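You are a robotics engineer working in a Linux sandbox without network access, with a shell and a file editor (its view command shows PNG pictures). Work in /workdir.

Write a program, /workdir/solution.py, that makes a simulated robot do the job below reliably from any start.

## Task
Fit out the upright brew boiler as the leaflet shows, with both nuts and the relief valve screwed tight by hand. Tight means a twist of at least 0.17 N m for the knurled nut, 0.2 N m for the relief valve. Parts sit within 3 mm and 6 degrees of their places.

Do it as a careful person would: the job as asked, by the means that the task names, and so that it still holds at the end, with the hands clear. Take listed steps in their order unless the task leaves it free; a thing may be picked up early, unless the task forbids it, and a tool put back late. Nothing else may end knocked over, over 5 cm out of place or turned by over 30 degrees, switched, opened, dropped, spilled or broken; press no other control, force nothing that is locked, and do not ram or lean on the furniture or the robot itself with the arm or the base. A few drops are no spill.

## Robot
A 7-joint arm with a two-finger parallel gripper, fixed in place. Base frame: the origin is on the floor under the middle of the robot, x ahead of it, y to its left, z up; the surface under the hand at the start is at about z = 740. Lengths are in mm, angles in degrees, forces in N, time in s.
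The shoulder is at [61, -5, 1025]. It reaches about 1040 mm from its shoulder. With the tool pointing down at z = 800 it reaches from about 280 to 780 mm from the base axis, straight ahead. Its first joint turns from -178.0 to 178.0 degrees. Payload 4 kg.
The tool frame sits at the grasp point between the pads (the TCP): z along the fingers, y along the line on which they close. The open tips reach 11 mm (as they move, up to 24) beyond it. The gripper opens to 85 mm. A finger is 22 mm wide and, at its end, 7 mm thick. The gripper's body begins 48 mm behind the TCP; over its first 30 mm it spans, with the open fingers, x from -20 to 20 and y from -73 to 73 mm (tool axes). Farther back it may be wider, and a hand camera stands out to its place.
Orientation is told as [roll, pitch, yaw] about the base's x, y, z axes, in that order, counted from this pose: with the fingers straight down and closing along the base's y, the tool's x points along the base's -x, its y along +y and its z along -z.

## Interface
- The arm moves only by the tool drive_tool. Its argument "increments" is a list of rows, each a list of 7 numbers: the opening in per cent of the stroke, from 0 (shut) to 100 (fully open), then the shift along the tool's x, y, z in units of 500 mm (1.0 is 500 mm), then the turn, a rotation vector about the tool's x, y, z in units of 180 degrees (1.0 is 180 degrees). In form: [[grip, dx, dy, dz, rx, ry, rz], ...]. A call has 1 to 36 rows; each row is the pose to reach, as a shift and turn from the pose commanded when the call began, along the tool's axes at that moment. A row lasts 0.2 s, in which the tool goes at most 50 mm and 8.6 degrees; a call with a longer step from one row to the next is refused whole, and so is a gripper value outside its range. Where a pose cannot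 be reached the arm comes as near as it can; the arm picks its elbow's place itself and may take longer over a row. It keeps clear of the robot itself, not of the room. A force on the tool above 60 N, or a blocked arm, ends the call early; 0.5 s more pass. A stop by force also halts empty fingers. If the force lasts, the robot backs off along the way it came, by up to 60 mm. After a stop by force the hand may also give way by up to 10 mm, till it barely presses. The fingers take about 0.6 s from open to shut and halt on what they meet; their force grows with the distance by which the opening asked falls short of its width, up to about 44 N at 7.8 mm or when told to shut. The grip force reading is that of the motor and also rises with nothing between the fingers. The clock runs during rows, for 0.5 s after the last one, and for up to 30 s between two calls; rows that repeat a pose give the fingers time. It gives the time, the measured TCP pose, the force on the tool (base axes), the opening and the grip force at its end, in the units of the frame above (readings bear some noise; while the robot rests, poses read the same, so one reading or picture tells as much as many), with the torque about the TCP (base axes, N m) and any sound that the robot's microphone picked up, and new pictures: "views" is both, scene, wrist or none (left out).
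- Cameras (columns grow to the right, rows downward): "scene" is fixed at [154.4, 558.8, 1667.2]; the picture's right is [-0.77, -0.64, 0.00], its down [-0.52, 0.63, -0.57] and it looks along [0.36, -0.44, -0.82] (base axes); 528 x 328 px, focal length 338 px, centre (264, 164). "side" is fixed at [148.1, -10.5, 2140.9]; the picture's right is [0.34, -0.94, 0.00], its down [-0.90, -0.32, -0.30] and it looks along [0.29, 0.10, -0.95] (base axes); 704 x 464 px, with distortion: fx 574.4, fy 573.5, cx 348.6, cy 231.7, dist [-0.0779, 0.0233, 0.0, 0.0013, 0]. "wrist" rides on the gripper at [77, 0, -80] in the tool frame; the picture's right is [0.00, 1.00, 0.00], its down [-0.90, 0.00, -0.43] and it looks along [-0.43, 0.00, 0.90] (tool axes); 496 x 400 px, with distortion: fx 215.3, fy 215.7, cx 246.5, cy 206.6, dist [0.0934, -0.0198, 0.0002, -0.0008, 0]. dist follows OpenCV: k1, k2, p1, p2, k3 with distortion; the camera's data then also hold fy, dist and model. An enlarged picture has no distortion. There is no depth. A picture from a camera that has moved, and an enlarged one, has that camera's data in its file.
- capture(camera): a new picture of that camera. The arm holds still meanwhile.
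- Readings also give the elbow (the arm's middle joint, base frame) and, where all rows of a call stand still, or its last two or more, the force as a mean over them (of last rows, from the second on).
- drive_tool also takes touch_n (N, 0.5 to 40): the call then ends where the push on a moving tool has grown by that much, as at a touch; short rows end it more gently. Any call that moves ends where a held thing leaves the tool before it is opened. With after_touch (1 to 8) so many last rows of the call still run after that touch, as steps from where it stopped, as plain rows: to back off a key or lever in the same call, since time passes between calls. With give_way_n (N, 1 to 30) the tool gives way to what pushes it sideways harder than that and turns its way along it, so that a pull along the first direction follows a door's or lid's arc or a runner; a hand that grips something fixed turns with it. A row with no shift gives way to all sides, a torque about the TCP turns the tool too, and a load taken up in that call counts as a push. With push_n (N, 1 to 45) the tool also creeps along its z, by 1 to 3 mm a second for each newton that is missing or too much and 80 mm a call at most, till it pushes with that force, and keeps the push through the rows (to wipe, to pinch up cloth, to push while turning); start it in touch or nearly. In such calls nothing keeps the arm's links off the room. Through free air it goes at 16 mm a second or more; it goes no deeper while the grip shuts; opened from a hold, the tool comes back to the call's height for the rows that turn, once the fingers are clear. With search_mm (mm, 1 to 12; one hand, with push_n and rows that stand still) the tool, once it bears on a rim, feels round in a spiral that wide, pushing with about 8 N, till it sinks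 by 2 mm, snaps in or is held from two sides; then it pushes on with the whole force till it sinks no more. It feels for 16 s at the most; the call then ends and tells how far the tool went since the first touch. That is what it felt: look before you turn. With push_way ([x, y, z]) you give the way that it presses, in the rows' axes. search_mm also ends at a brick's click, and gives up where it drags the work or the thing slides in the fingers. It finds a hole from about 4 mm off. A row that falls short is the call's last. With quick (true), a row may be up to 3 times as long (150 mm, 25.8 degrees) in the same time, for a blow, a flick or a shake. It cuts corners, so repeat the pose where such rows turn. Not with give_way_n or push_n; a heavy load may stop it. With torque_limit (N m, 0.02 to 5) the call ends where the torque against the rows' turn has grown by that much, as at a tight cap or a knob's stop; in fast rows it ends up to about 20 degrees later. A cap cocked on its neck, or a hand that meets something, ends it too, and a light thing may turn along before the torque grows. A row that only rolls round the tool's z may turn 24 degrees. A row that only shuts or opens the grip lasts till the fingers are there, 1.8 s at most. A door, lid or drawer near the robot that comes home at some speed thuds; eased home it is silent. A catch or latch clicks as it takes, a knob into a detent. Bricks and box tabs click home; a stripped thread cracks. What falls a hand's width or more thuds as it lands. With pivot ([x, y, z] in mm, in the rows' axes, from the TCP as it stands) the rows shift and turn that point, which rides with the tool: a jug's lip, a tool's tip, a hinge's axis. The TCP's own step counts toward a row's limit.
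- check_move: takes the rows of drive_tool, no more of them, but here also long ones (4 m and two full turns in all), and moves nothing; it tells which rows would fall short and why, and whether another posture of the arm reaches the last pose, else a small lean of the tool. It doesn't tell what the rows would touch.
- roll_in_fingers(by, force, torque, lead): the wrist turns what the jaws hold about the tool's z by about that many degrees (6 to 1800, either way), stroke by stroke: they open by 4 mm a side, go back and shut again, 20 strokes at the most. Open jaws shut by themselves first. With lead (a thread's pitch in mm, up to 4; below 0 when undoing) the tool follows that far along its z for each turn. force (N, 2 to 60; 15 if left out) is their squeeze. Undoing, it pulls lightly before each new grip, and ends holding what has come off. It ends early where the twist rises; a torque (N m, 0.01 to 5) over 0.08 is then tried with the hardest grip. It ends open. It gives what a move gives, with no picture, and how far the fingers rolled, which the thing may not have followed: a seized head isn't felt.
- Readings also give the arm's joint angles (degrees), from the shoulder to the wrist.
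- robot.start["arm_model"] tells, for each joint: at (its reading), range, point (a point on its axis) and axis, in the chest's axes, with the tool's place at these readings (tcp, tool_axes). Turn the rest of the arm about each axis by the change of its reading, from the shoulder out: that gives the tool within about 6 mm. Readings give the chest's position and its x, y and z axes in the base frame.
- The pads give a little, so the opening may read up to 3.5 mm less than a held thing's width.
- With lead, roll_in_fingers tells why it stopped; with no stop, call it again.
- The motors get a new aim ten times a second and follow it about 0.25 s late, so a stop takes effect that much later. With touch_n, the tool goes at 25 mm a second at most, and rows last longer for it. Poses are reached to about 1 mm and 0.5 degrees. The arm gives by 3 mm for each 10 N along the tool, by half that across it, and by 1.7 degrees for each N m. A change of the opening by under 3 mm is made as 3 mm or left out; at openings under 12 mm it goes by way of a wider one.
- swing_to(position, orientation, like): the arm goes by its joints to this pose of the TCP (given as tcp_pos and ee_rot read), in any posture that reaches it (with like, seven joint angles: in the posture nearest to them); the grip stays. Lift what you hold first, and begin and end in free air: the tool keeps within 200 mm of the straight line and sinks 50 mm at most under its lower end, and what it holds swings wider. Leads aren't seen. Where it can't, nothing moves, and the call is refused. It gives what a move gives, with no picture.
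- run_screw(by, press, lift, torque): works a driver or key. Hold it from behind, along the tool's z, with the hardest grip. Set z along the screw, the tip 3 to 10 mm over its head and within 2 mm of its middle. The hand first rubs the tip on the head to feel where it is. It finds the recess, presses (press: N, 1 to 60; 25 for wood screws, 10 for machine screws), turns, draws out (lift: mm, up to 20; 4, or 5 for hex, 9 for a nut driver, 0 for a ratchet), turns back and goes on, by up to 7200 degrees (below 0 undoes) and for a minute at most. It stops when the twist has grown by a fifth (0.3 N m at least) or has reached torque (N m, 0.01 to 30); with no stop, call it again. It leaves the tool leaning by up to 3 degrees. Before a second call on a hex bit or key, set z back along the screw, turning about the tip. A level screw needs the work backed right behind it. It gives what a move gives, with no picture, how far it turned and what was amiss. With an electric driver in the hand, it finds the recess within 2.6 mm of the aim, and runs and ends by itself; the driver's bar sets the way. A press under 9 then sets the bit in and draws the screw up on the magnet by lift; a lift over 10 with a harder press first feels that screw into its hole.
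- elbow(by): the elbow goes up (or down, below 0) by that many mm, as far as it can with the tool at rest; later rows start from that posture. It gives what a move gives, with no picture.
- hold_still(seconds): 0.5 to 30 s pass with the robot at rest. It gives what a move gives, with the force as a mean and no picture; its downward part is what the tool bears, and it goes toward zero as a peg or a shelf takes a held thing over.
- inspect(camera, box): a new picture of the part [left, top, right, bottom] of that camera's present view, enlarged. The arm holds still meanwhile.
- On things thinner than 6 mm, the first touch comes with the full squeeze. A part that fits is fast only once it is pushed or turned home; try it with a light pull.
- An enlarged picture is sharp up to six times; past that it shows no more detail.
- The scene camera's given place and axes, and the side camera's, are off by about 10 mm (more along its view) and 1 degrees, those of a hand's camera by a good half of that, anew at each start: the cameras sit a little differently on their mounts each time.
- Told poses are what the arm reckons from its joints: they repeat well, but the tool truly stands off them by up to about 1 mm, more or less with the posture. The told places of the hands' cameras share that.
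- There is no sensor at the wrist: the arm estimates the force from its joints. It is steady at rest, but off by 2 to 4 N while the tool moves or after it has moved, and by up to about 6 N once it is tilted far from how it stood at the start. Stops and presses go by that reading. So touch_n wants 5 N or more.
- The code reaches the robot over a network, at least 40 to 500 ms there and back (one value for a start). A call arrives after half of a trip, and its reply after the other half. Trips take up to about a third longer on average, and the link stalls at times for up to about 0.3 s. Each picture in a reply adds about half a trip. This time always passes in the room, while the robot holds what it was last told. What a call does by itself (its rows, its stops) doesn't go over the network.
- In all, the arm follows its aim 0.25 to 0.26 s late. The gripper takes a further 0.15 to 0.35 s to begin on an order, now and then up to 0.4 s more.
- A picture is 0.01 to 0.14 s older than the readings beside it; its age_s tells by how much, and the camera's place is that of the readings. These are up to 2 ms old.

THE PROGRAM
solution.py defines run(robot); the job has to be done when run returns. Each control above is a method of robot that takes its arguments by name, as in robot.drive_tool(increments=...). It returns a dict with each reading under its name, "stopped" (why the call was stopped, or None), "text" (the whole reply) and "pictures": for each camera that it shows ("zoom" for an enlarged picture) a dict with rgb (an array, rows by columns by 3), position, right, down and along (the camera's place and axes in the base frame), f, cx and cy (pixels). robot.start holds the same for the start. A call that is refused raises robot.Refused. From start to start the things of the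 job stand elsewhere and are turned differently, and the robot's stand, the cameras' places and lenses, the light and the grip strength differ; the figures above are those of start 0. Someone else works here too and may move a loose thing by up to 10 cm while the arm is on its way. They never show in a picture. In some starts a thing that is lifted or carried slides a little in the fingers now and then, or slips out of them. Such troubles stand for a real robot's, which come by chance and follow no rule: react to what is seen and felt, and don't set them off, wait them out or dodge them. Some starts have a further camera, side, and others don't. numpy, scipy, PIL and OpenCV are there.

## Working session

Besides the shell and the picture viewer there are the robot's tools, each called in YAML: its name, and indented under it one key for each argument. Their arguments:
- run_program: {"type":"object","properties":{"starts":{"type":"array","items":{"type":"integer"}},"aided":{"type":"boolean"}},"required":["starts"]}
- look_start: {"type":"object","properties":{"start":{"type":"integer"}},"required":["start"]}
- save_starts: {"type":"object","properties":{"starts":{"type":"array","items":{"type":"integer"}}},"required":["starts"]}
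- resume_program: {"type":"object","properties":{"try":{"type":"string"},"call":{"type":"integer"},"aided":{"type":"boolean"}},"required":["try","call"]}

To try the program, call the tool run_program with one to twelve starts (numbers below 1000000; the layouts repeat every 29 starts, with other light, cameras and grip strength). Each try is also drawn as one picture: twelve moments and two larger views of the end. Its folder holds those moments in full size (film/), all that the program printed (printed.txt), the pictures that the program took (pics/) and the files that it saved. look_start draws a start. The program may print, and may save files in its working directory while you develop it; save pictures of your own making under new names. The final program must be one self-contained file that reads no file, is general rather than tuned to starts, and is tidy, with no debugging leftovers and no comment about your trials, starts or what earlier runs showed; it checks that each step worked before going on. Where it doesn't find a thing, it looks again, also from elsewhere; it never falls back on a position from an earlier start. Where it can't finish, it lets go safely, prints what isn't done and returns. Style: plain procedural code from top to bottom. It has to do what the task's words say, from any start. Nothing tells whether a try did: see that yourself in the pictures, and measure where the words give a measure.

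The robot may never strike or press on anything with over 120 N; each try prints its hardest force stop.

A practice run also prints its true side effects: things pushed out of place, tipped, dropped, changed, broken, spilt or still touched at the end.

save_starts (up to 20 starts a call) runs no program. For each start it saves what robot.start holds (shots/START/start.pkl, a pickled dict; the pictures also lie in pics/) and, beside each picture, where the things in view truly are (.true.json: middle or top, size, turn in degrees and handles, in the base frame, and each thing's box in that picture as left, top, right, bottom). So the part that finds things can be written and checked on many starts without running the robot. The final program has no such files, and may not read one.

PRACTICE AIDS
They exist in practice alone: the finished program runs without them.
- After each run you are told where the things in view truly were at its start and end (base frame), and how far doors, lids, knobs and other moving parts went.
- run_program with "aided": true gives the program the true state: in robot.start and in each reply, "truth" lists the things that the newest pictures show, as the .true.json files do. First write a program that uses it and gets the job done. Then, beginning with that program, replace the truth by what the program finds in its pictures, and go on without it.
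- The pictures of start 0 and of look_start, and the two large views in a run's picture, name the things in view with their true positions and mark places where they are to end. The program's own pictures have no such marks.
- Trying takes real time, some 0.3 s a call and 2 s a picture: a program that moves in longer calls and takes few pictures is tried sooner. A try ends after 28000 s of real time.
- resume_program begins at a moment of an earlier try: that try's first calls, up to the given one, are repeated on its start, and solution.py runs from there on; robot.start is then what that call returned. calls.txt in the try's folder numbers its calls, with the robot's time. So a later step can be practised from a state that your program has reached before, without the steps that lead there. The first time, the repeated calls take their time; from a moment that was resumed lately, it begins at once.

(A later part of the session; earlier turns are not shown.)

```bash
cd /workdir; ls; wc -l src/*; cat dev/build.sh; cat src/5_handling.py
```

```text
dev
pics
runs
shots
solution.py
src
start0
tmp
  253 src/1_shapes.py
  251 src/2_arm.py
  262 src/3_camera.py
  288 src/4_survey.py
  441 src/5_handling.py
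 1495 total
#!/bin/bash
# build.sh [out] [hook]
cd /workdir; out=${1:-solution.py}; cat src/*.py $2 > $out
# ---------------------------------------------------------------- the job, part by part

def hold(height, width, depths, leans, turns=None, squeeze=STROKE):
    """Where the pads take a part: how high, across what width, how far the tips pass, at what leans and turns."""
    return SimpleNamespace(height=height, width=width, depths=depths, leans=leans, turns=turns or ALL_ROUND,
                           squeeze=squeeze)


def step(holds, seat, entry, slack, turning=(), parent="boiler", thread=None):
    """How a part goes in.

    It is lowered by "entry" onto its seat (given in its parent's frame) and may be let go "slack" above that.
    "holds" put it in, those under "turning" only stand it up. A screwed part has a "thread".
    """
    return SimpleNamespace(holds=holds, seat=seat, entry=entry, slack=slack, turning=turning, parent=parent,
                           thread=thread)


ATTEMPTS = 6
SMALL_LEANS = (0, 6, -6, 12, -12, 18, -18)
ACROSS = {90: 0, 270: 0, 70: 0.8, 110: 0.8, 250: 0.8, 290: 0.8}
ALL_ROUND = dict.fromkeys(range(0, 360, 15), 0)
NUT_HOLDS = [hold(6, 24, (4, 2), SMALL_LEANS + (28, -28))]
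NUT_TURNING = [hold(6, 24, (4, 8), (45, -45))]
NUT_THREAD = SimpleNamespace(tips=5, width=24, torque=0.17)
ELEMENT_TURNING = [hold(height, 32.5, (11, 7), (-50, -62, -75, -90, -105, 75, 90, 105)) for height in (52, 40)]
VALVE_TURNING = [hold(35, 23, (8, 5, 3.5), (-45, -60, -75, -90, -105, 60, 75, 90, 105))]
VALVE_THREAD = SimpleNamespace(tips=36, width=23, torque=0.2)
STEPS = {
    "gasket": step([hold(1.4, 54, (3.4, 2, 0.8), SMALL_LEANS, ACROSS, 3)], (PORT_X, 0, FLANGE_TOP), 33, 4.5),
    "heating element": step([hold(90.5, 54, (7, 4, 1), SMALL_LEANS, ACROSS)], (PORT_X, 0, 43.2), 92, 5,
                            ELEMENT_TURNING),
    "first nut": step(NUT_HOLDS, (PORT_X, STUD_Y, 138), 20, 9, NUT_TURNING, thread=NUT_THREAD),
    "second nut": step(NUT_HOLDS, (PORT_X, -STUD_Y, 138), 20, 9, NUT_TURNING, thread=NUT_THREAD),
    "thermostat probe": step([hold(60, 13.8, (8, 4), SMALL_LEANS + (-45, -60))], (0, 0, 50.5), 50, 3,
                             parent="heating element"),
    "copper washer": step([hold(1.1, 24, (3.1, 2, 0.6), SMALL_LEANS, squeeze=3)], (NIPPLE_X, 0, 127.7), 20, 4.5),
    "relief valve": step([hold(35, 23, (10, 7), SMALL_LEANS)], (NIPPLE_X, 0, 129), 18, 10, VALVE_TURNING,
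                         thread=VALVE_THREAD)}


def seats(name):
    """The poses in which a part is fitted."""
    seat = state.things[STEPS[name].parent][1] @ frame(STEPS[name].seat)
    return [seat @ spin(turn) for turn in range(0, 360, PARTS[name].period or 15)]


def at_seat(name, pose, seat):
    """Whether a part at a pose sits within the leaflet's measures of a seat."""
    anchor, change = PARTS[name].anchor, inv(seat) @ pose
    return (norm(place(change, anchor) - anchor) < 2.5 and tilt_of(change) < 5
            and (PARTS[name].period != 180 or abs(wrap(yaw_of(change), 180)) < 5))


def note_fitted(name, seat):
    state.fitted[name] = inv(state.things["boiler"][1]) @ seat
    state.things[name] = PARTS[name], seat


# ---------------------------------------------------------------- choosing a grasp

def cheapest(options, extra):
    """Of (cost, option) pairs, the option that costs least with its extra cost, and that sum."""
    best, least = None, np.inf
    for cost, option in sorted(options, key=lambda entry: entry[0]):
        if cost >= least:
            break
        total = cost + extra(option)
        if total < least:
            best, least = option, total
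    return best, least


def crowding(goal, gaps, things):
    """What it costs to bring the hand to a pose along its fingers: 0 with room to spare, infinite without any."""
    tips = min(clearance(goal, gap, things, 2) for gap in gaps)
    if tips < 0.2:
        return np.inf
    sides = min(clearance(goal @ up(-back), max(gaps), things, 7) for back in (6, 20, 45))
    return np.inf if sides < 1.5 else 3 * max(0, 1.4 - tips) + 0.4 * (7 - sides)


def best_target(name, grasp, width, targets, entry, slack):
    """Which of the targets suits a part in a given grasp best (its index), and at what cost."""
    options = []
    for k, target in enumerate(targets):
        goal = up(slack) @ target @ inv(grasp)
        cost = strain(goal)
        if np.isfinite(cost):
            hover = up(entry - slack) @ goal
            options.append((cost + strain(leaned_to_reach(hover, goal[:3, 3], 6) if entry > 40 else hover), k))
    return cheapest(options, lambda k: crowding(up(slack) @ targets[k] @ inv(grasp), (width + 7,), surroundings(name)))


def parking_spots(name):
    """Bare spots of the bench that are easy to reach and have room for a part."""
    room = cv2.distanceTransform(np.pad(state.bare, 1).astype(np.uint8), cv2.DIST_L2, 3)[1:-1, 1:-1] * CELL
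    for other, where in surroundings(name):
        if other.radius < 80:
            room = np.minimum(room, norm(GROUND - place(where, other.middle), axis=-1) - other.radius)
    merit = (np.minimum(room, 100) - 0.1 * abs(norm(GROUND[..., :2] - SHOULDER[:2], axis=-1) - 480)
             - 1000 * (room < PARTS[name].radius + 12))
    spots = []
    while len(spots) < 7 and merit.max() > -500:
        spots.append(GROUND.reshape(-1, 3)[merit.argmax()])
        merit = merit - 1000 * (norm(GROUND - spots[-1], axis=-1) < 90)
    return spots


def parked(model, spots, attitude=spin):
    """Poses of a part on spots of the bench, in an attitude that is a function of a free turn."""
    targets = []
    for spot, turn in product(spots, range(0, 360, 30)):
        turned = spin(heading(spot)) @ attitude(turn)
        middle, lowest = place(turned, model.middle), place(turned, model.corners)[:, 2].min()
        targets.append(frame((*(spot - middle)[:2], TABLE - lowest)) @ turned)
    return targets


def best_grasp(name, pose, things, parking=None):
    """The best way to take a part from among the things, to fit it or else to park it in one of some poses."""
    job, options = STEPS[name], []
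    if parking is None:
        holds, aim = job.holds, (seats(name), job.entry, job.slack)
    else:
        holds, aim = [*job.holds, *job.turning], (parking, 25, 1)
    for where in holds:
        for turn, tilt, depth in product(where.turns, where.leans, where.depths):
            goal = pose @ up(where.height) @ spin(turn) @ DOWN @ lean(tilt) @ up(depth - tip_reach(where.width))
            slant = tilt_of(goal @ DOWN)
            if slant < 60:
                cost = (strain(goal) + strain(within_reach(up(35) @ goal)) + abs(tilt) / 25 + slant / 60
                        + where.depths.index(depth) / 2 + where.turns[turn] + norm(turn_of(inv(tool()) @ goal)) / 300)
                for spare in (7,) if depth < 1 else (12, 7):
                    plan = SimpleNamespace(goal=goal, hold=where, spare=spare, flat=depth < 1, parking=parking)
                    options.append((cost + (spare < 12), plan))

    def extra(plan):
        width = plan.hold.width
        if clearance(plan.goal, width + 2, [(PARTS[name], pose)], 1) < 0.1:
            return np.inf
        cost = crowding(plan.goal, (width, width + plan.spare), things)
        if np.isinf(cost):
            return cost
        return cost + best_target(name, inv(plan.goal) @ pose, width, *aim)[1]

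    return cheapest(options, extra)[0]


def plan_grasp(name):
    """A grasp in which a part can be fitted; else one to stand it up, or to lay it down better; or else None.

    Where there is no room otherwise, the fingers may brush other loose parts aside.
    """
    (model, pose), spots = state.things[name], parking_spots(name)
    upright = parked(model, spots)

    def lying(turn):
        return lean(model.tilts[2]) @ spin(turn)

    for brushed in ([name], set(PARTS) - set(state.fitted)):
        things = surroundings(*brushed)
        plan = best_grasp(name, pose, things) or best_grasp(name, pose, things, upright)
        if not plan and STEPS[name].turning:
            good = [spot for spot in spots if best_grasp(name, parked(model, [spot], lying)[0], things, upright)]
            plan = best_grasp(name, pose, things, parked(model, good, lying))
        if plan:
            return plan
    return None


# ---------------------------------------------------------------- taking a part

def look_at_part(name):
    """Measure a part's pose from close by, with the hand turned as it is likely to take it."""
    (model, pose), plan = state.things[name], plan_grasp(name)
    middle = place(pose, model.middle)
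    pictures = two_pictures(middle, model.radius, plan.goal if plan else spin(heading(middle) + 180) @ DOWN)
    explain(pictures, surroundings(name), [(model, pose)])
    pose, sure = locate(model, [place(pose, model.anchor)], pictures, surroundings(name), pose)
    if sure < 0.35:
        raise Trouble(f"the {name} is no longer where it was")
    state.things[name] = model, pose


def pick(name, plan):
    """Close the fingers on a part and lift it clear. For one that lies flat, the tips first feel for the bench."""
    model, pose = state.things[name]
    width = plan.hold.width
    grip(width + plan.spare)
    travel(within_reach(plan.goal @ up(-model.radius / 2 - 20)))
    settle(plan.goal @ up(-18))
    if glide(plan.goal @ up(5 * plan.flat), 2 if plan.flat else 4, touch_n=8):
        if norm((tool() - plan.goal)[:3, 3]) > 3.5:
            raise Trouble(f"the fingers met something on the way to the {name}")
        if not plan.flat:
            glide(up(0.5) @ tool())
    grasp = inv(tool()) @ pose
    grip(width - plan.hold.squeeze)
    if abs(state.reading["finger_gap"] - width + 0.2) > 2:
        raise Trouble(f"the fingers did not close on the {name}")
    state.held, state.width = (model, grasp), state.reading["finger_gap"]
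    del state.things[name]
    rise(55 if model is PROBE else 35)


def look_at_held():
    """Measure how the held part sits in the fingers, where it may have slid or turned. False if it is not seen."""
    model, grasp = state.held
    anchor = place(tool() @ grasp, model.anchor)
    picture = snap_at(anchor, min(model.radius, 50) + 14)
    picture.hand, hand, trials = picture.hand[:1], picture.tool, []
    views, between_pads = views_of(model, anchor, [sort_colours(picture)]), (0, 0, tip_reach(state.width) - 6)
    changes = [*product((0, 3, 5, 7, 10), (0, 9, -9, 20, -20), [0]), *product((0, 3, 6), [0], (5, -5, 10, -10))]
    for slide, swing, twist in changes:
        step = np.r_[0, 0, -slide, swing * hand[:3, 1]]
        guess = nudge(hand @ grasp, step, place(inv(grasp), between_pads)) @ spin(twist)
        pose, support = fit(model, guess, views, (1, 1, 0.7, 0.3, 0.3, 1), round(2 + 1.2 * zoom_at(picture, anchor)))
        sure = cover(model, pose[None], views, True)[0] * (0.3 + 0.7 * support)
        trials.append((sure - 0.08 * (slide != 0) - 0.08 * (swing != 0) - 0.04 * (twist != 0), pose))
    sure, pose = max(trials, key=lambda trial: trial[0])
    if sure > 0.2:
        state.held = model, inv(hand) @ pose
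    return sure > 0.2


def let_go(name, spare):
    """Open the fingers, and draw them back from the part."""
    (model, grasp), state.held = state.held, None
    state.things[name] = model, tool() @ grasp
    grip(state.width + 8)
    if spare > 8:
        grip(state.width + spare)
    draw_back(22 + spare)


def park(name, poses=None):
    """Set the held part down on the bench: in one of some poses (or upright) if that can be done, else as it hangs."""
    look_at_held()
    model, spots, hanging = PARTS[name], parking_spots(name), frame(turn=turn_of(tool() @ state.held[1]))
    as_it_hangs = parked(model, spots, lambda turn: spin(turn) @ hanging)
    for targets, slack in ((poses or parked(model, spots), 1), (as_it_hangs, 4)):
        k, _ = best_target(name, state.held[1], state.width, targets, 25, slack)
        if k is not None:
            break
    else:
        raise Trouble(f"there is no place to set the {name} down")
    travel(up(20) @ targets[k] @ inv(state.held[1]))
    look_at_held()
    goal = targets[k] @ inv(state.held[1])
    settle(up(8) @ goal)
    if not glide(up(-12) @ goal, 2, touch_n=6) or tool()[2, 3] > goal[2, 3] + 5:
        raise Trouble(f"the {name} did not come to stand")
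    let_go(name, 24)


def take(name):
    """Get a part into the fingers in a way in which it can be fitted, unless it sits in its place already."""
    for _ in range(4):
        if name not in state.things:
            survey(name)
        look_at_part(name)
        for seat in seats(name):
            if at_seat(name, state.things[name][1], seat):
                note_fitted(name, seat)
                return
        plan = plan_grasp(name)
        if plan is None:
            raise Trouble(f"the {name} cannot be grasped as it lies")
        pick(name, plan)
        if plan.parking is None:
            return
        park(name, plan.parking)
    raise Trouble(f"the {name} would not stand up")


# ---------------------------------------------------------------- fitting a part

def look_at_boiler(name, turned):
    """Measure the boiler, and the part that the named one goes into, from straight above."""
    top = place(state.things["boiler"][1], (0, 0, FLANGE_TOP))
    goal = turned.copy()
    goal[:3, 3] = top + (0, 0, 215) - turned[:3, :3] @ state.camera[:3, 3]
    while min(clearance(goal, state.opening, surroundings()), load_clearance(goal, surroundings())) < 24:
        goal = up(10) @ goal
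    travel(within_reach(goal))
    pictures = [snap_at(top, 78)]
    if not track_boiler(pictures, 10):
        raise Trouble("the boiler is no longer where it was")
    parent = STEPS[name].parent
    if parent != "boiler":
        pose, _ = fit(*state.things[parent], pictures, (2, 2, 0.01, 0.01, 0.01, 2), 5, surroundings(parent, "boiler"))
        state.things[parent] = PARTS[parent], pose


def put_in(name):
    """Lower the held part until it bears on its seat, and let it go there. If it catches, look and try again."""
    job = STEPS[name]
    for aside in ((0, 0), (0, 0), (1.2, 0), (-1.2, 0), (0, 1.2), (0, -1.2)):
        k, _ = best_target(name, state.held[1], state.width, seats(name), job.entry, job.slack)
        if k is None:
            break
        look_at_boiler(name, seats(name)[k] @ inv(state.held[1]))
        if not look_at_held():
            break
        seated = seats(name)[k] @ inv(state.held[1])
        seated = frame(place(spin(yaw_of(seated @ DOWN)), (*aside, 0))) @ seated
        heights = np.linspace(job.entry, -7, min(37, round(job.entry / 2.4) + 4))
        way = [leaned_to_reach(up(height) @ seated, seated[:3, 3], 6) for height in heights]
        travel(way[0])
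        settle(way[0])
        if drive(way[1:], touch_n=6) and tool()[2, 3] < seated[2, 3] + job.slack:
            let_go(name, 8)
            note_fitted(name, seats(name)[k])
            return
        drive([pose for pose in way[::-3] if pose[2, 3] > tool()[2, 3]] + [way[0]])
    park(name)
    raise Trouble(f"the {name} would not go in")


def screw(torque):
    """Roll what is between the fingers clockwise, for a minute or up to a torque, and turn the open hand back.

    Return how far the fingers rolled, and whether the torque was reached.
    """
    start, joint = tool(), state.reading["joint angles"][6]
    try:
        reply = state.reading = state.robot.roll_in_fingers(by=1080, force=15, torque=torque, lead=1)
    except state.robot.Refused as refusal:
        raise Trouble(f"the turn was refused: {refusal}") from None
    wound = joint - reply["joint angles"][6]
    wound += wrap(yaw_of(inv(start) @ tool()) - wound)
    drive([tool() @ spin(-angle) for angle in np.linspace(0, wound, 2 + int(abs(wound) / 20))[1:]], reply["finger_gap"])
    if reply["stopped"] and "asked" not in reply["stopped"]:
        raise Trouble(reply["stopped"])
    return reply["fingers rolled"], bool(reply["stopped"])


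def tighten(name):
    """Screw a part down until, taken afresh, it stands more than the torque that it needs and hardly turns.

    The margin over that torque shrinks from one go to the next, for the fingers may slip before it.
    """
    thread, seat = STEPS[name].thread, seats(name)[0][:3, 3]
    tips = seat + (0, 0, thread.tips)
    start = frame(tips, (0, 0, heading(seat) + 270)) @ DOWN @ up(-tip_reach(thread.width))
    start = leaned_to_reach(start, tips + (0, 0, 4), 10)
    grip(thread.width + 9)
    travel(within_reach(start @ up(-25)))
    for margin in (0.06, 0.06, 0.06, 0.035, 0.035, 0.02, 0.01):
        settle(start)
        grip(thread.width - 3)
        if abs(state.reading["finger_gap"] - thread.width) > 2:
            del state.fitted[name]
            raise Trouble(f"the {name} is not on its thread")
        rolled, tight = screw(thread.torque + margin)
        if tight and rolled < 90:
            draw_back(30)
            return
    raise Trouble(f"the {name} does not get tight")


def check(name):
    """See that a part sits in its place, by its edges and its colours."""
    model, seat = state.things[name]
    outward = heading(seat[:3, 3]) + 180
    turned = spin(outward + np.clip(wrap(yaw_of(tool() @ DOWN) - outward), -100, 100)) @ DOWN
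    pictures = two_pictures(place(seat, model.anchor), min(model.radius, 50), turned)
    pose, support = fit(model, seat, pictures, (3, 3, 3, 3, 3, 6), 12, surroundings(name))
    looks = [look_up(picture, np.any([picture.masks[colour] for colour in model.palette], axis=0),
                     place(pose, model.skin)) for picture in pictures]
    coloured = np.concatenate([values[shown] for values, shown in looks] + [[0]]).mean()
    if support < 0.48 or coloured < 0.5 or not at_seat(name, pose, seat):
        if not STEPS[name].thread:
            del state.fitted[name]
        raise Trouble(f"the {name} is not seen in its place")


# ---------------------------------------------------------------- the whole job

def recover():
    """Get the hand clear after a mishap, and the arm back into its usual posture."""
    with suppress(Trouble):
        if not state.held:
            grip(state.reading["finger_gap"] + 10)
        rise(100 if state.held else 60)
    joints = state.reading["joint angles"]
    if abs(joints[2]) > 90 or joints[5] < 0 or abs(joints[6] - np.clip(posture(tool()).roll, -120, 120)) > 50:
        with suppress(Trouble):
            rise(max(0, 1000 - tool()[2, 3]))
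        unwind()


def install(name):
    """Do one step of the leaflet, looking at everything anew after each mishap. True if it is seen to be done."""
    for attempt in range(ATTEMPTS):
        try:
            if attempt:
                recover()
                survey(name)
            if name not in state.fitted and not state.held:
                take(name)
            if state.held:
                put_in(name)
            if STEPS[name].thread:
                tighten(name)
            check(name)
            return True
        except Trouble as trouble:
            print(f"Trouble with the {name}: {trouble}.")
    return False


def leave(name):
    """Set down what the hand still holds, and get it clear of everything."""
    for _ in range(3):
        try:
            recover()
            if state.held:
                park(name)
            return
        except Trouble as trouble:
            print(f"Trouble in clearing the hand: {trouble}.")
    if state.held:
        glide(up(TABLE - tool()[2, 3]) @ tool(), 4, touch_n=8)
        let_go(name, 24)


def run(robot):
    vars(state).update(robot=robot, reading=robot.start, calibrated=False, cast=None, opening=STROKE, held=None,
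                       width=0, things={}, fitted={})
    unwind()
    note_camera()
    undone = list(STEPS)
    for name in STEPS:
        if install(name):
            undone.remove(name)
        elif name not in state.fitted:
            break
    leave(name)
    print(f"Not done: {', '.join(undone)}." if undone else "The boiler is fitted out.")
```

```bash
cd /workdir; cat src/1_shapes.py; cat src/2_arm.py
```

```text
"""Fit out the brew boiler: gasket, heating element, two nuts, probe, washer and relief valve.

Everything is found with the hand's camera. Each thing is modelled as a stack of prisms; its colour gives a
rough pose and its edges an exact one. The same models keep the hand clear of the things on the bench.
Poses are 4 x 4 matrices in the base frame, lengths are in mm and angles in degrees.
"""
from contextlib import suppress
from itertools import product
from types import SimpleNamespace

import cv2
import numpy as np
from numpy.linalg import inv, norm
from scipy.spatial.transform import Rotation

state = SimpleNamespace()


class Trouble(Exception):
    """A step did not go as planned."""


# ---------------------------------------------------------------- poses

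def frame(shift=(0, 0, 0), turn=(0, 0, 0)):
    pose = np.eye(4)
    pose[:3, :3], pose[:3, 3] = cv2.Rodrigues(np.radians(turn))[0], shift
    return pose


def up(height):
    return frame((0, 0, height))


def spin(angle):
    return frame(turn=(0, 0, angle))


def lean(angle):
    return frame(turn=(0, angle, 0))


def place(pose, points):
    """Points of a pose's own frame (or of a stack of poses) in the outer frame."""
    return np.asarray(points, float) @ np.swapaxes(pose[..., :3, :3], -1, -2) + (
        pose[:3, 3] if pose.ndim == 2 else pose[:, None, :3, 3])


def nudge(pose, step, about=(0, 0, 0)):
    """The pose shifted by step[:3] and turned by step[3:] about its own point, both along the outer axes."""
    pivot = place(pose, about)
    return frame(pivot + step[:3], step[3:6]) @ frame(-pivot) @ pose


def turn_of(pose):
    return Rotation.from_matrix(pose[:3, :3]).as_rotvec(degrees=True)


def yaw_of(pose):
    return np.degrees(np.arctan2(pose[1, 0] - pose[0, 1], pose[0, 0] + pose[1, 1]))


def tilt_of(pose):
    return np.degrees(np.arccos(np.clip(pose[2, 2], -1, 1)))


def wrap(angle, period=360):
    return (angle + period / 2) % period - period / 2


DOWN = lean(180)
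TABLE = 740.0


# ---------------------------------------------------------------- shapes

def circle(radius, x=0, y=0, corners=32):
    angles = np.arange(corners) * 2 * np.pi / corners
    return np.c_[x + radius * np.cos(angles), y + radius * np.sin(angles)]


def rectangle(x0, x1, y0, y1):
    return np.array([[x0, y0], [x1, y0], [x1, y1], [x0, y1]], float)


def lozenge(middle, end, reach, x=0):
    """The flange's outline: the hull of a large circle and two small ones at y = +-reach."""
    a = np.arcsin((middle - end) / reach)
    flank, tip = np.linspace(-a, a, 5), np.linspace(a, np.pi - a, 9)
    half = np.r_[middle * np.c_[np.cos(flank), np.sin(flank)], end * np.c_[np.cos(tip), np.sin(tip)] + (0, reach)]
    return np.r_[half, -half] + (x, 0)


def prism(outline, low, high, edges="top foot side", colour=None, bore=0):
    """A convex upright prism. "edges" names those that show in pictures; a "hole" is only its two rims."""
    along = np.roll(outline, -1, 0) - outline
    sides = np.c_[along[:, 1], -along[:, 0], np.zeros(len(along))] / norm(along, axis=1)[:, None]
    middle = np.r_[outline.mean(0), (low + high) / 2]
    return SimpleNamespace(
        outline=outline, low=low, high=high, edges=edges, colour=colour, bore=bore, middle=middle,
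        radius=np.hypot(norm(outline - middle[:2], axis=1).max(), (high - low) / 2),
        normals=np.r_[sides, [[0, 0, 1], [0, 0, -1]]], offsets=np.r_[(sides[:, :2] * outline).sum(1), high, -low])


def edge_samples(solid, step):
    """Rows of point, direction, the two faces' normals and whether the edge shows off the silhouette."""
    lines, count = [], len(solid.outline)
    for i, corner in enumerate(solid.outline):
        following, side = solid.outline[(i + 1) % count], solid.normals[i]
        for name, z, cap in (("top", solid.high, solid.normals[-2]), ("foot", solid.low, solid.normals[-1])):
            if solid.edges == "hole" or name in solid.edges:
                lines.append((np.r_[corner, z], np.r_[following, z], cap, cap if solid.edges == "hole" else side, 1))
        if "side" in solid.edges:
            lines.append((np.r_[corner, solid.low], np.r_[corner, solid.high], side, solid.normals[:count][i - 1],
                          count <= 6))
    rows = []
    for start, end, one, other, crease in lines:
        n = max(1, round(norm(end - start) / step))
        rows += [np.r_[start + (end - start) * (k + 0.5) / n, (end - start) / norm(end - start), one, other, crease]
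                 for k in range(n)]
    return rows


def skin_samples(solid, inset=1.0):
    """Points just under a prism's surface: in any picture they fall on the thing."""
    ring = solid.outline[::max(1, len(solid.outline) // 10)] - solid.middle[:2]
    radii = norm(ring, axis=1)[:, None]
    rings = [ring * (1 - inset / radii)] + ([ring / radii * (solid.bore + inset)] if solid.bore else [])
    half = max(0.0, (solid.high - solid.low) / 2 - inset)
    levels = np.linspace(-half, half, 1 + int(np.ceil(half / 10))) if half > 1 else [0]
    return [np.r_[point, z] + solid.middle for ring in rings for point in ring for z in levels]


def shape(solids, step=1.5, marks=(), **facts):
    """A model made of prisms. "marks" are further (points, colour) that tell it from other things."""
    bodies = [solid for solid in solids if solid.edges != "hole"]
    marks = [(skin_samples(solid), solid.colour) for solid in bodies if solid.colour] + list(marks)
    palette = sorted({colour for _, colour in marks})
    corners = np.array([np.r_[point, z] for solid in bodies for point in solid.outline[::1 + len(solid.outline) // 16]
                        for z in (solid.low, solid.high)])
    middle = (corners.min(0) + corners.max(0)) / 2
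    return SimpleNamespace(
        solids=solids, bodies=bodies, corners=corners, middle=middle, radius=norm(corners - middle, axis=1).max(),
        edges=np.array([row for solid in solids for row in edge_samples(solid, step)]), palette=palette,
        skin=np.array([point for points, _ in marks for point in points]).reshape(-1, 3),
        colours=[palette.index(colour) for points, colour in marks for _ in points], **facts)


def raised(outline, height):
    return np.c_[outline, np.full(len(outline), height)]


# The boiler's frame is on the bench under its middle, with x toward the valve's nipple.
PORT_X, STUD_Y, NIPPLE_X = -22.1, 36.0, 40.9
FLANGE_TOP, STUD_TOP, BOSS_TOP, NIPPLE_TOP = 126.0, 153.0, 127.0, 141.5
BOILER = shape([
    prism(rectangle(-84.5, 84.5, -69.5, 69.5), 0, 3.5, "top"),
    prism(circle(65.07, corners=48), 3.5, 117.7, "top"),
    prism(circle(63), 110, 120, ""),
    prism(lozenge(26.72, 12.75, 35.2, PORT_X), 120, FLANGE_TOP, "top"),
    prism(circle(20.17, PORT_X), 120, FLANGE_TOP, "hole"),
    prism(circle(2.8, PORT_X, STUD_Y, 16), FLANGE_TOP, 151.6, "top side"),
    prism(circle(2.8, PORT_X, -STUD_Y, 16), FLANGE_TOP, 151.6, "top side"),
    prism(circle(13.6, NIPPLE_X, corners=6), 120, BOSS_TOP, "top", "brass"),
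    prism(circle(5.15, NIPPLE_X, corners=24), BOSS_TOP, 141, "top", "brass")], 2.0,
    marks=[(raised(circle(60, corners=16), 118), "steel"), (raised(rectangle(-78, 78, -63, 63), 3), "steel"),
           (raised(circle(73, corners=16), 118), "bench"), (raised(rectangle(-92, 92, -62, 62), 0), "bench"),
           (raised(rectangle(-77, 77, -77, 77), 0), "bench")])

# A part's frame is at the middle of its lowest face when fitted. It looks the same after a turn of "period".
GASKET = shape([
    prism(lozenge(27, 12.4, 36), 0.4, 2.5, "top foot", "green", bore=19.5),
    prism(circle(18.7), 0.4, 2.5, "hole"),
    prism(circle(3.4, 0, STUD_Y, 16), 0.4, 2.5, "hole"),
    prism(circle(3.4, 0, -STUD_Y, 16), 0.4, 2.5, "hole")],
    colour="green", anchor=(0, 0, 1), period=180, reversible=True, tilts=(0, 20), level=4)
ELEMENT = shape([
    prism(circle(15, corners=20), 0, 70, "", "copper"),
    prism(circle(12, corners=12), 70, 86, ""),
    prism(lozenge(26.9, 12.5, 35.9), 86.2, 94.8, "top foot", "brass"),
    prism(circle(4.4, corners=16), 94.7, 94.8, "hole"),
    prism(circle(4.3, 0, STUD_Y, 16), 86.2, 94.8, "hole"),
    prism(circle(4.3, 0, -STUD_Y, 16), 86.2, 94.8, "hole"),
    prism(circle(4.5, 18, 0, 16), 94.8, 100.5),
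    prism(circle(4.5, -18, 0, 16), 94.8, 100.5),
    prism(rectangle(17.5, 18.5, -3, 3), 100.5, 108, ""),
    prism(rectangle(-18.5, -17.5, -3, 3), 100.5, 108, "")], 2.0,
    colour="brass", anchor=(0, 0, 91), period=180, reversible=False, tilts=(0, 60, 83, 105, 165), level=3)
NUT = shape([
    prism(circle(12), 0, 12, colour="brass"),
    prism(circle(3.45, corners=16), 0, 12, "hole")], 1.0,
    colour="brass", anchor=(0, 0, 6), period=0, reversible=True, tilts=(0, 30, 60, 90), level=8)
PROBE = shape([
    prism(circle(2.8, corners=12), 0, 44, "side"),
    prism(circle(7.9, corners=6), 44, 50, "top foot side", "brass"),
    prism(circle(6.93, corners=16), 50, 69.6, "top side", "blue")], 1.0,
    colour="blue", anchor=(0, 0, 60), period=60, reversible=False, tilts=(0, 60, 85), level=3)
WASHER = shape([
    prism(circle(12), 0.5, 1.7, "top foot", "copper", bore=7),
    prism(circle(6.9), 0.5, 1.7, "hole")], 1.0,
    colour="copper", anchor=(0, 0, 1), period=0, reversible=True, tilts=(0, 25), level=6)
VALVE = shape([
    prism(circle(14.5, corners=6), 0, 19.8, colour="brass"),
    prism(circle(11.5), 19.8, 43.9, "top side", "brass"),
    prism(circle(8.6, corners=24), 43.9, 49.7, "top side", "red")], 1.0,
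    colour="brass", anchor=(0, 0, 21), period=60, reversible=False, tilts=(0, 75, 93, 110, 180), level=5)

PARTS = {"gasket": GASKET, "heating element": ELEMENT, "first nut": NUT, "second nut": NUT, "thermostat probe": PROBE,
         "copper washer": WASHER, "relief valve": VALVE}

# A kitting board carries either a tube and the probe's holder, or the ribs for the gasket and the washer.
SLAB = [prism(rectangle(-85, 85, -95, 95), 3, 7.3, "top foot"), prism(rectangle(-85, 85, -95, 95), 0, 8, "")]
HOLDERS = [prism(circle(23, 35, 29.5), 8, 100, "top side"), prism(circle(19, 35, 29.5), 8, 100, "hole"),
           prism(circle(9, -50, 44.5, 16), 8, 56, "side")]
RIBS = [prism(rectangle(*sides), 8, 16, "top")
        for sides in ((-49, -41, -2, 89), (-59, -31, 18, 24), (-59, -31, 63, 69), (20, 60, 33, 47))]
BOARD = shape(SLAB, 5.0)
BOARD_KINDS = [(shape(SLAB + extras, 5.0), shape(extras, 2.0)) for extras in (HOLDERS, RIBS)]

# The leaflet's own frame lies in its face: x along its lower edge, y up the slope.
LEAFLET = shape([prism(rectangle(-210, 210, 0, 323), -3, 0, "top")], 12.0)
LEAFLET_SLOPE = frame(turn=(55, 0, 0))


def distance(things, points, radii=0.0, limit=40.0):
    """The least clearance of balls from the things, given as (shape, pose); at most "limit"."""
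    radii = np.broadcast_to(radii, len(points))
    least = limit
    for model, pose in things:
        local = place(inv(pose), points)
        for solid in model.bodies:
            near = norm(local - solid.middle, axis=1) - radii < solid.radius + least
            if near.any():
                outside = local[near] @ solid.normals.T - solid.offsets
                side, cap = outside[:, :-2].max(1), outside[:, -2:].max(1)
                gaps = np.where((side > 0) & (cap > 0), np.hypot(side, cap), np.maximum(side, cap))
                least = min(least, (gaps - radii[near]).min())
    return least


def hidden(things, points, eye):
    """Which points the things hide from an eye."""
    covered = np.zeros(len(points), bool)
    for model, pose in things:
        local, local_eye = place(inv(pose), points), place(inv(pose), eye)
        for solid in model.bodies:
            room = solid.offsets - 0.2 - local @ solid.normals.T
            rate = (local_eye - local) @ solid.normals.T
            where = room / np.where(abs(rate) < 1e-9, 1e-9, rate)
            covered |= np.where(rate <= -1e-9, where, 0).max(1) < np.where(rate > -1e-9, where, 1).min(1)
    return covered


# ---------------------------------------------------------------- the hand and the arm

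SHOULDER = np.array([60.0, 0.0, 1025.0])
UPPER_ARM, FOREARM, HAND = 420.8, 314.4, 309.5
NEAREST, FARTHEST = 258.0, 725.0
STROKE, PAD = 85.0, 6.7


def tip_reach(gap):
    """How far the finger tips reach beyond the TCP at an opening."""
    return float(np.interp(gap, (0, 14.5, 25.1, 38.3, 55.1, 68.3, 85.1), (24.1, 24.2, 23.8, 22.6, 20, 16.9, 11)))


def pad_points(gap):
    tip = tip_reach(gap)
    return np.array([(x, side * y, tip - back) for side in (-1, 1) for y in (gap / 2, gap / 2 + PAD)
                     for x in np.linspace(-11, 11, 7) for back in (0, 3, 7, 12, 18, 25, 32, 38)])


def hand_balls(gap):
    """Centres and radii of balls that cover the hand, its camera and the wrist, in the tool's frame."""
    tip, half = tip_reach(gap), gap / 2
    balls = [(*point, 0) for point in pad_points(gap)]
    for side in (-1, 1):
        balls += [(x, side * (half + out), tip - back, radius) for x in (-4, 4)
                  for out, back, radius in ((8.5, 13, 4.5), (9.5, 20, 5.5), (11, 28, 7), (13, 37, 9))]
        balls += [(x, side * y, z, 13) for x in (-8, 8) for y, z in (
            (half + 18, tip - 50), (half / 2 + 34, tip / 2 - 52), (half / 3 + 46, -68), (half / 2 + 16, -50), (15, -62),
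            (38, -70), (45, -88))]
    balls += [(0, 0, -95, 40), (0, 0, -125, 42), (87, 0, -98, 30), (55, 0, -115, 22)]
    balls += [(58, y, -170, 28) for y in (-28, 0, 28)] + [(0, 0, z, 49) for z in range(-160, -320, -30)]
    balls = np.array(balls, float)
    return balls[:, :3], balls[:, 3]


def fingers(gap):
    """The fingers as a thing that hides parts from the camera."""
    tip, half = tip_reach(gap), gap / 2
    return SimpleNamespace(bodies=[
        prism(rectangle(-x, x, *sorted((side * (half - 0.6), side * (half + out)))), -90, tip - back)
        for side in (-1, 1) for x, out, back in ((12, 8, 0), (10, 16, 8), (16, 45, 34))]
        + [prism(rectangle(-22, 22, -50, 50), -90, -46)])


def pads(gap):
    """The pads' faces toward the camera, as a model in the tool's frame."""
    end = tip_reach(gap) - 2.9
    return shape([prism(rectangle(10.99, 11, *sorted((side * (gap / 2 + 1.45), side * (gap / 2 + 6.65)))), end - 33.9, end)
                  for side in (-1, 1)], 0.3)


def forearm_frame(wrist):
    """With the elbow up: the elbow's place and axes there, z toward the wrist and y level."""
    reach = norm(wrist - SHOULDER)
    rise = np.degrees(np.arcsin((wrist - SHOULDER)[2] / reach))
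    drop = np.degrees(np.arccos(np.clip((FOREARM ** 2 + reach ** 2 - UPPER_ARM ** 2) / (2 * FOREARM * reach), -1, 1)))
    return frame(wrist, (0, 0, heading(wrist))) @ lean(90 - rise + drop) @ up(-FOREARM)


def posture(pose):
    """The arm at a tool pose: reach, elbow, wrist and the last three joint angles."""
    wrist = pose[:3, 3] - HAND * pose[:3, 2]
    forearm = forearm_frame(wrist)
    local = forearm[:3, :3].T @ pose[:3, :3]
    swivel, bend, roll = np.degrees([np.arctan2(local[1, 2], local[0, 2]), np.arccos(np.clip(local[2, 2], -1, 1)),
                                     np.arctan2(local[2, 1], local[2, 0])])
    return SimpleNamespace(reach=norm(wrist - SHOULDER), elbow=forearm[:3, 3], wrist=wrist, swivel=swivel, bend=bend,
                           roll=roll)


def pose_at(wrist, swivel, bend, roll):
    return forearm_frame(wrist) @ up(FOREARM) @ spin(swivel) @ lean(bend) @ spin(180 - roll) @ up(HAND)


def strain(pose):
    """How near the arm is to its limits at a tool pose: 0 at ease, infinite where it should not go."""
    arm = posture(pose)
    shares = np.array([(arm.reach - 690) / (FARTHEST - 690), (300 - arm.reach) / (300 - NEAREST),
                       (abs(arm.swivel) - 70) / 45, (30 - arm.bend) / 21, (arm.bend - 98) / 14,
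                       (abs(arm.roll) - 130) / 32])
    return np.inf if shares.max() > 1.001 else (np.maximum(shares, 0) ** 2).sum()


def surroundings(*without):
    """The things on the bench as (shape, pose), but for those named."""
    return [thing for name, thing in state.things.items() if name not in without]


def clearance(pose, gap, things, limit=40.0):
    """How far the hand and the forearm are from the bench and the things at a tool pose."""
    centres, radii = hand_balls(gap)
    arm = posture(pose)
    points = np.r_[place(pose, centres), np.linspace(arm.wrist, arm.elbow, 7)]
    radii = np.r_[radii, np.full(7, 52.0)]
    return distance(things, points, radii, min(limit, (points[:, 2] - radii).min() - TABLE))


def load_clearance(pose, things):
    """The same for the held part."""
    if not state.held:
        return np.inf
    model, grip = state.held
    points = place(pose @ grip, np.r_[model.corners, model.skin, model.edges[::8, :3]])
    return distance(things, points, 0, points[:, 2].min() - TABLE)


def tool():
    """The measured tool pose."""
    pose = frame(state.reading["tcp_pos"])
    pose[:3, :3] = Rotation.from_euler("xyz", state.reading["ee_rot"], degrees=True).as_matrix()
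    return pose @ DOWN


def drive(poses, opening=None, **limits):
    """Go through tool poses, a row each. True if a limit that was asked for ended the move."""
    state.opening = state.opening if opening is None else float(np.clip(opening, 0, STROKE))
    for first in range(0, len(poses), 36):
        steps = [inv(tool()) @ pose for pose in poses[first:first + 36]]
        rows = [[100 * state.opening / STROKE, *(step[:3, 3] / 500).tolist(), *(turn_of(step) / 180).tolist()]
                for step in steps]
        try:
            state.reading = state.robot.drive_tool(increments=rows, **limits)
        except state.robot.Refused as refusal:
            raise Trouble(f"a move was refused: {refusal}") from None
        stopped = state.reading["stopped"]
        if state.held and state.reading["finger_gap"] < max(state.width - 2.4, (state.width + state.opening) / 2):
            state.held = None
            raise Trouble("the part left the fingers")
        if stopped and limits and "asked" in stopped:
            return True
        if stopped or "out of reach" in state.reading["text"]:
            raise Trouble(stopped or "a pose was out of reach")
    return False


def grip(opening):
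    drive([tool()], opening)


def between(start, goal, step, turn=7.5):
    """Poses on the straight way from one to the other."""
    change = inv(start) @ goal
    count = max(1, int(np.ceil(max(norm(change[:3, 3]) / step, norm(turn_of(change)) / turn))))
    return [start @ frame(change[:3, 3] * k / count, turn_of(change) * k / count) for k in range(1, count + 1)]


def glide(goal, step=20.0, **limits):
    return drive(between(tool(), goal, step), **limits)


def settle(goal):
    """Come to rest at a pose, as near as the arm can."""
    for _ in range(3):
        if norm(tool()[:3, 3] - goal[:3, 3]) < 0.8 and norm(turn_of(inv(tool()) @ goal)) < 0.7:
            break
        drive(between(tool(), goal, 15) + [goal])


def heading(point):
    """The direction from the shoulder to a point."""
    return np.degrees(np.arctan2(point[1] - SHOULDER[1], point[0] - SHOULDER[0]))


def within_reach(pose):
    """The pose, moved level toward or away from the robot as far as the arm needs."""
    wrist = pose[:3, 3] - HAND * pose[:3, 2] - SHOULDER
    level = norm(wrist[:2])
    bounds = np.sqrt(np.maximum(np.array([NEAREST, FARTHEST]) ** 2 - wrist[2] ** 2, 1))
    return frame(np.r_[wrist[:2] * (np.clip(level, *bounds) / level - 1), 0]) @ pose


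def leaned_to_reach(pose, pivot, most):
    """The pose, leaned about a point toward the robot by the few degrees that the arm may need."""
    axis = place(spin(heading(pivot)), (0, -1, 0))
    for angle in np.arange(0, most + 0.1, 0.25):
        leaned = frame(pivot, angle * axis) @ frame(-pivot) @ pose
        if norm(leaned[:3, 3] - HAND * leaned[:3, 2] - SHOULDER) <= FARTHEST:
            break
    return leaned


def carry_over(start, goal):
    """Poses from start to goal on which the wrist goes straight and its joints turn evenly."""
    first, last = [np.r_[arm.wrist, arm.swivel, arm.bend, arm.roll] for arm in (posture(start), posture(goal))]

    def poses(count):
        return [within_reach(pose_at(row[:3], *row[3:])) for row in np.linspace(first, last, count + 1)]

    coarse = poses(12)
    steps = [inv(one) @ other for one, other in zip(coarse, coarse[1:])]
    return poses(int(np.ceil(12 * max(max(norm(step[:3, 3]) / 38, norm(turn_of(step)) / 7.4, 0.01) for step in steps))))[1:]


def followable(path):
    """Whether the wrist's joints stay in range along a path, without a flip."""
    angles = np.array([(arm.swivel, arm.bend, arm.roll) for arm in map(posture, path)])
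    return (abs(angles) <= np.maximum((140, 114, 168), abs(angles[0]) + 3)).all() and abs(np.diff(angles, axis=0)).max() < 35


def rise(height):
    drive([within_reach(pose) for pose in between(tool(), up(height) @ tool(), 12)])


def draw_back(length):
    drive([within_reach(pose) for pose in between(tool(), tool() @ up(-length), 15)])


def route(goal, margin):
    """The lowest way to a tool pose (back, up, across, down) that stays clear of everything, or None."""
    start, things, gap = tool(), surroundings(), state.reading["finger_gap"]

    def room(pose):
        return min(clearance(pose, gap, things, margin), load_clearance(pose, things))

    ends = [(pose[:3, 3], room(pose) - 2) for pose in (start, goal)]
    for back, height in product((0, 40, 80), [0, *np.arange(min(start[2, 3], goal[2, 3]) + 30, 1130, 30)]):
        out = start @ up(-back)
        tops = [within_reach(up(max(0, height - pose[2, 3])) @ pose) for pose in (out, goal)]
        path = between(start, out, 30) + between(out, tops[0], 30) + carry_over(*tops) + between(tops[1], goal, 30)
        path = [within_reach(pose) for pose in path[:-1]] + [goal]
        path = [pose for pose, last in zip(path, [start] + path) if not np.allclose(pose, last, atol=1e-3)] or [goal]
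        if followable([start] + path) and all(
                room(pose) >= min([margin] + [least + 0.2 * norm(pose[:3, 3] - end) for end, least in ends])
                for last, row in zip([start] + path, path) for pose in between(last, row, 20, 8.5)):
            return [pose for last, row in zip([start] + path, path) for pose in between(last, row, 45, 8.2)]
    return None


def travel(goal):
    path = route(goal, 22) or route(goal, 10)
    if path is None:
        raise Trouble("no clear way for the hand")
    drive(path + [goal])


def unwind():
    """Swing high over the bench into the posture, elbow up, that all planning assumes."""
    for (x, y), yaw in product(((450, 100), (420, -60), (400, 250), (500, 0)), (-90, -50, -130, 90, 180)):
        goal = frame((x, y, 1080), (0, 0, yaw)) @ DOWN
        arm = posture(goal)
        like = [heading((x, y)), 20, 0, 80, 0, arm.bend, arm.roll]
        try:
            state.reading = state.robot.swing_to(position=[x, y, 1080], orientation=[0, 0, yaw],
                                                 like=[float(angle) for angle in like])
        except state.robot.Refused:
            continue
        joints = state.reading["joint angles"]
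        if joints[1] > 0 and abs(joints[2]) < 60 and abs(joints[4]) < 60:
            return
```

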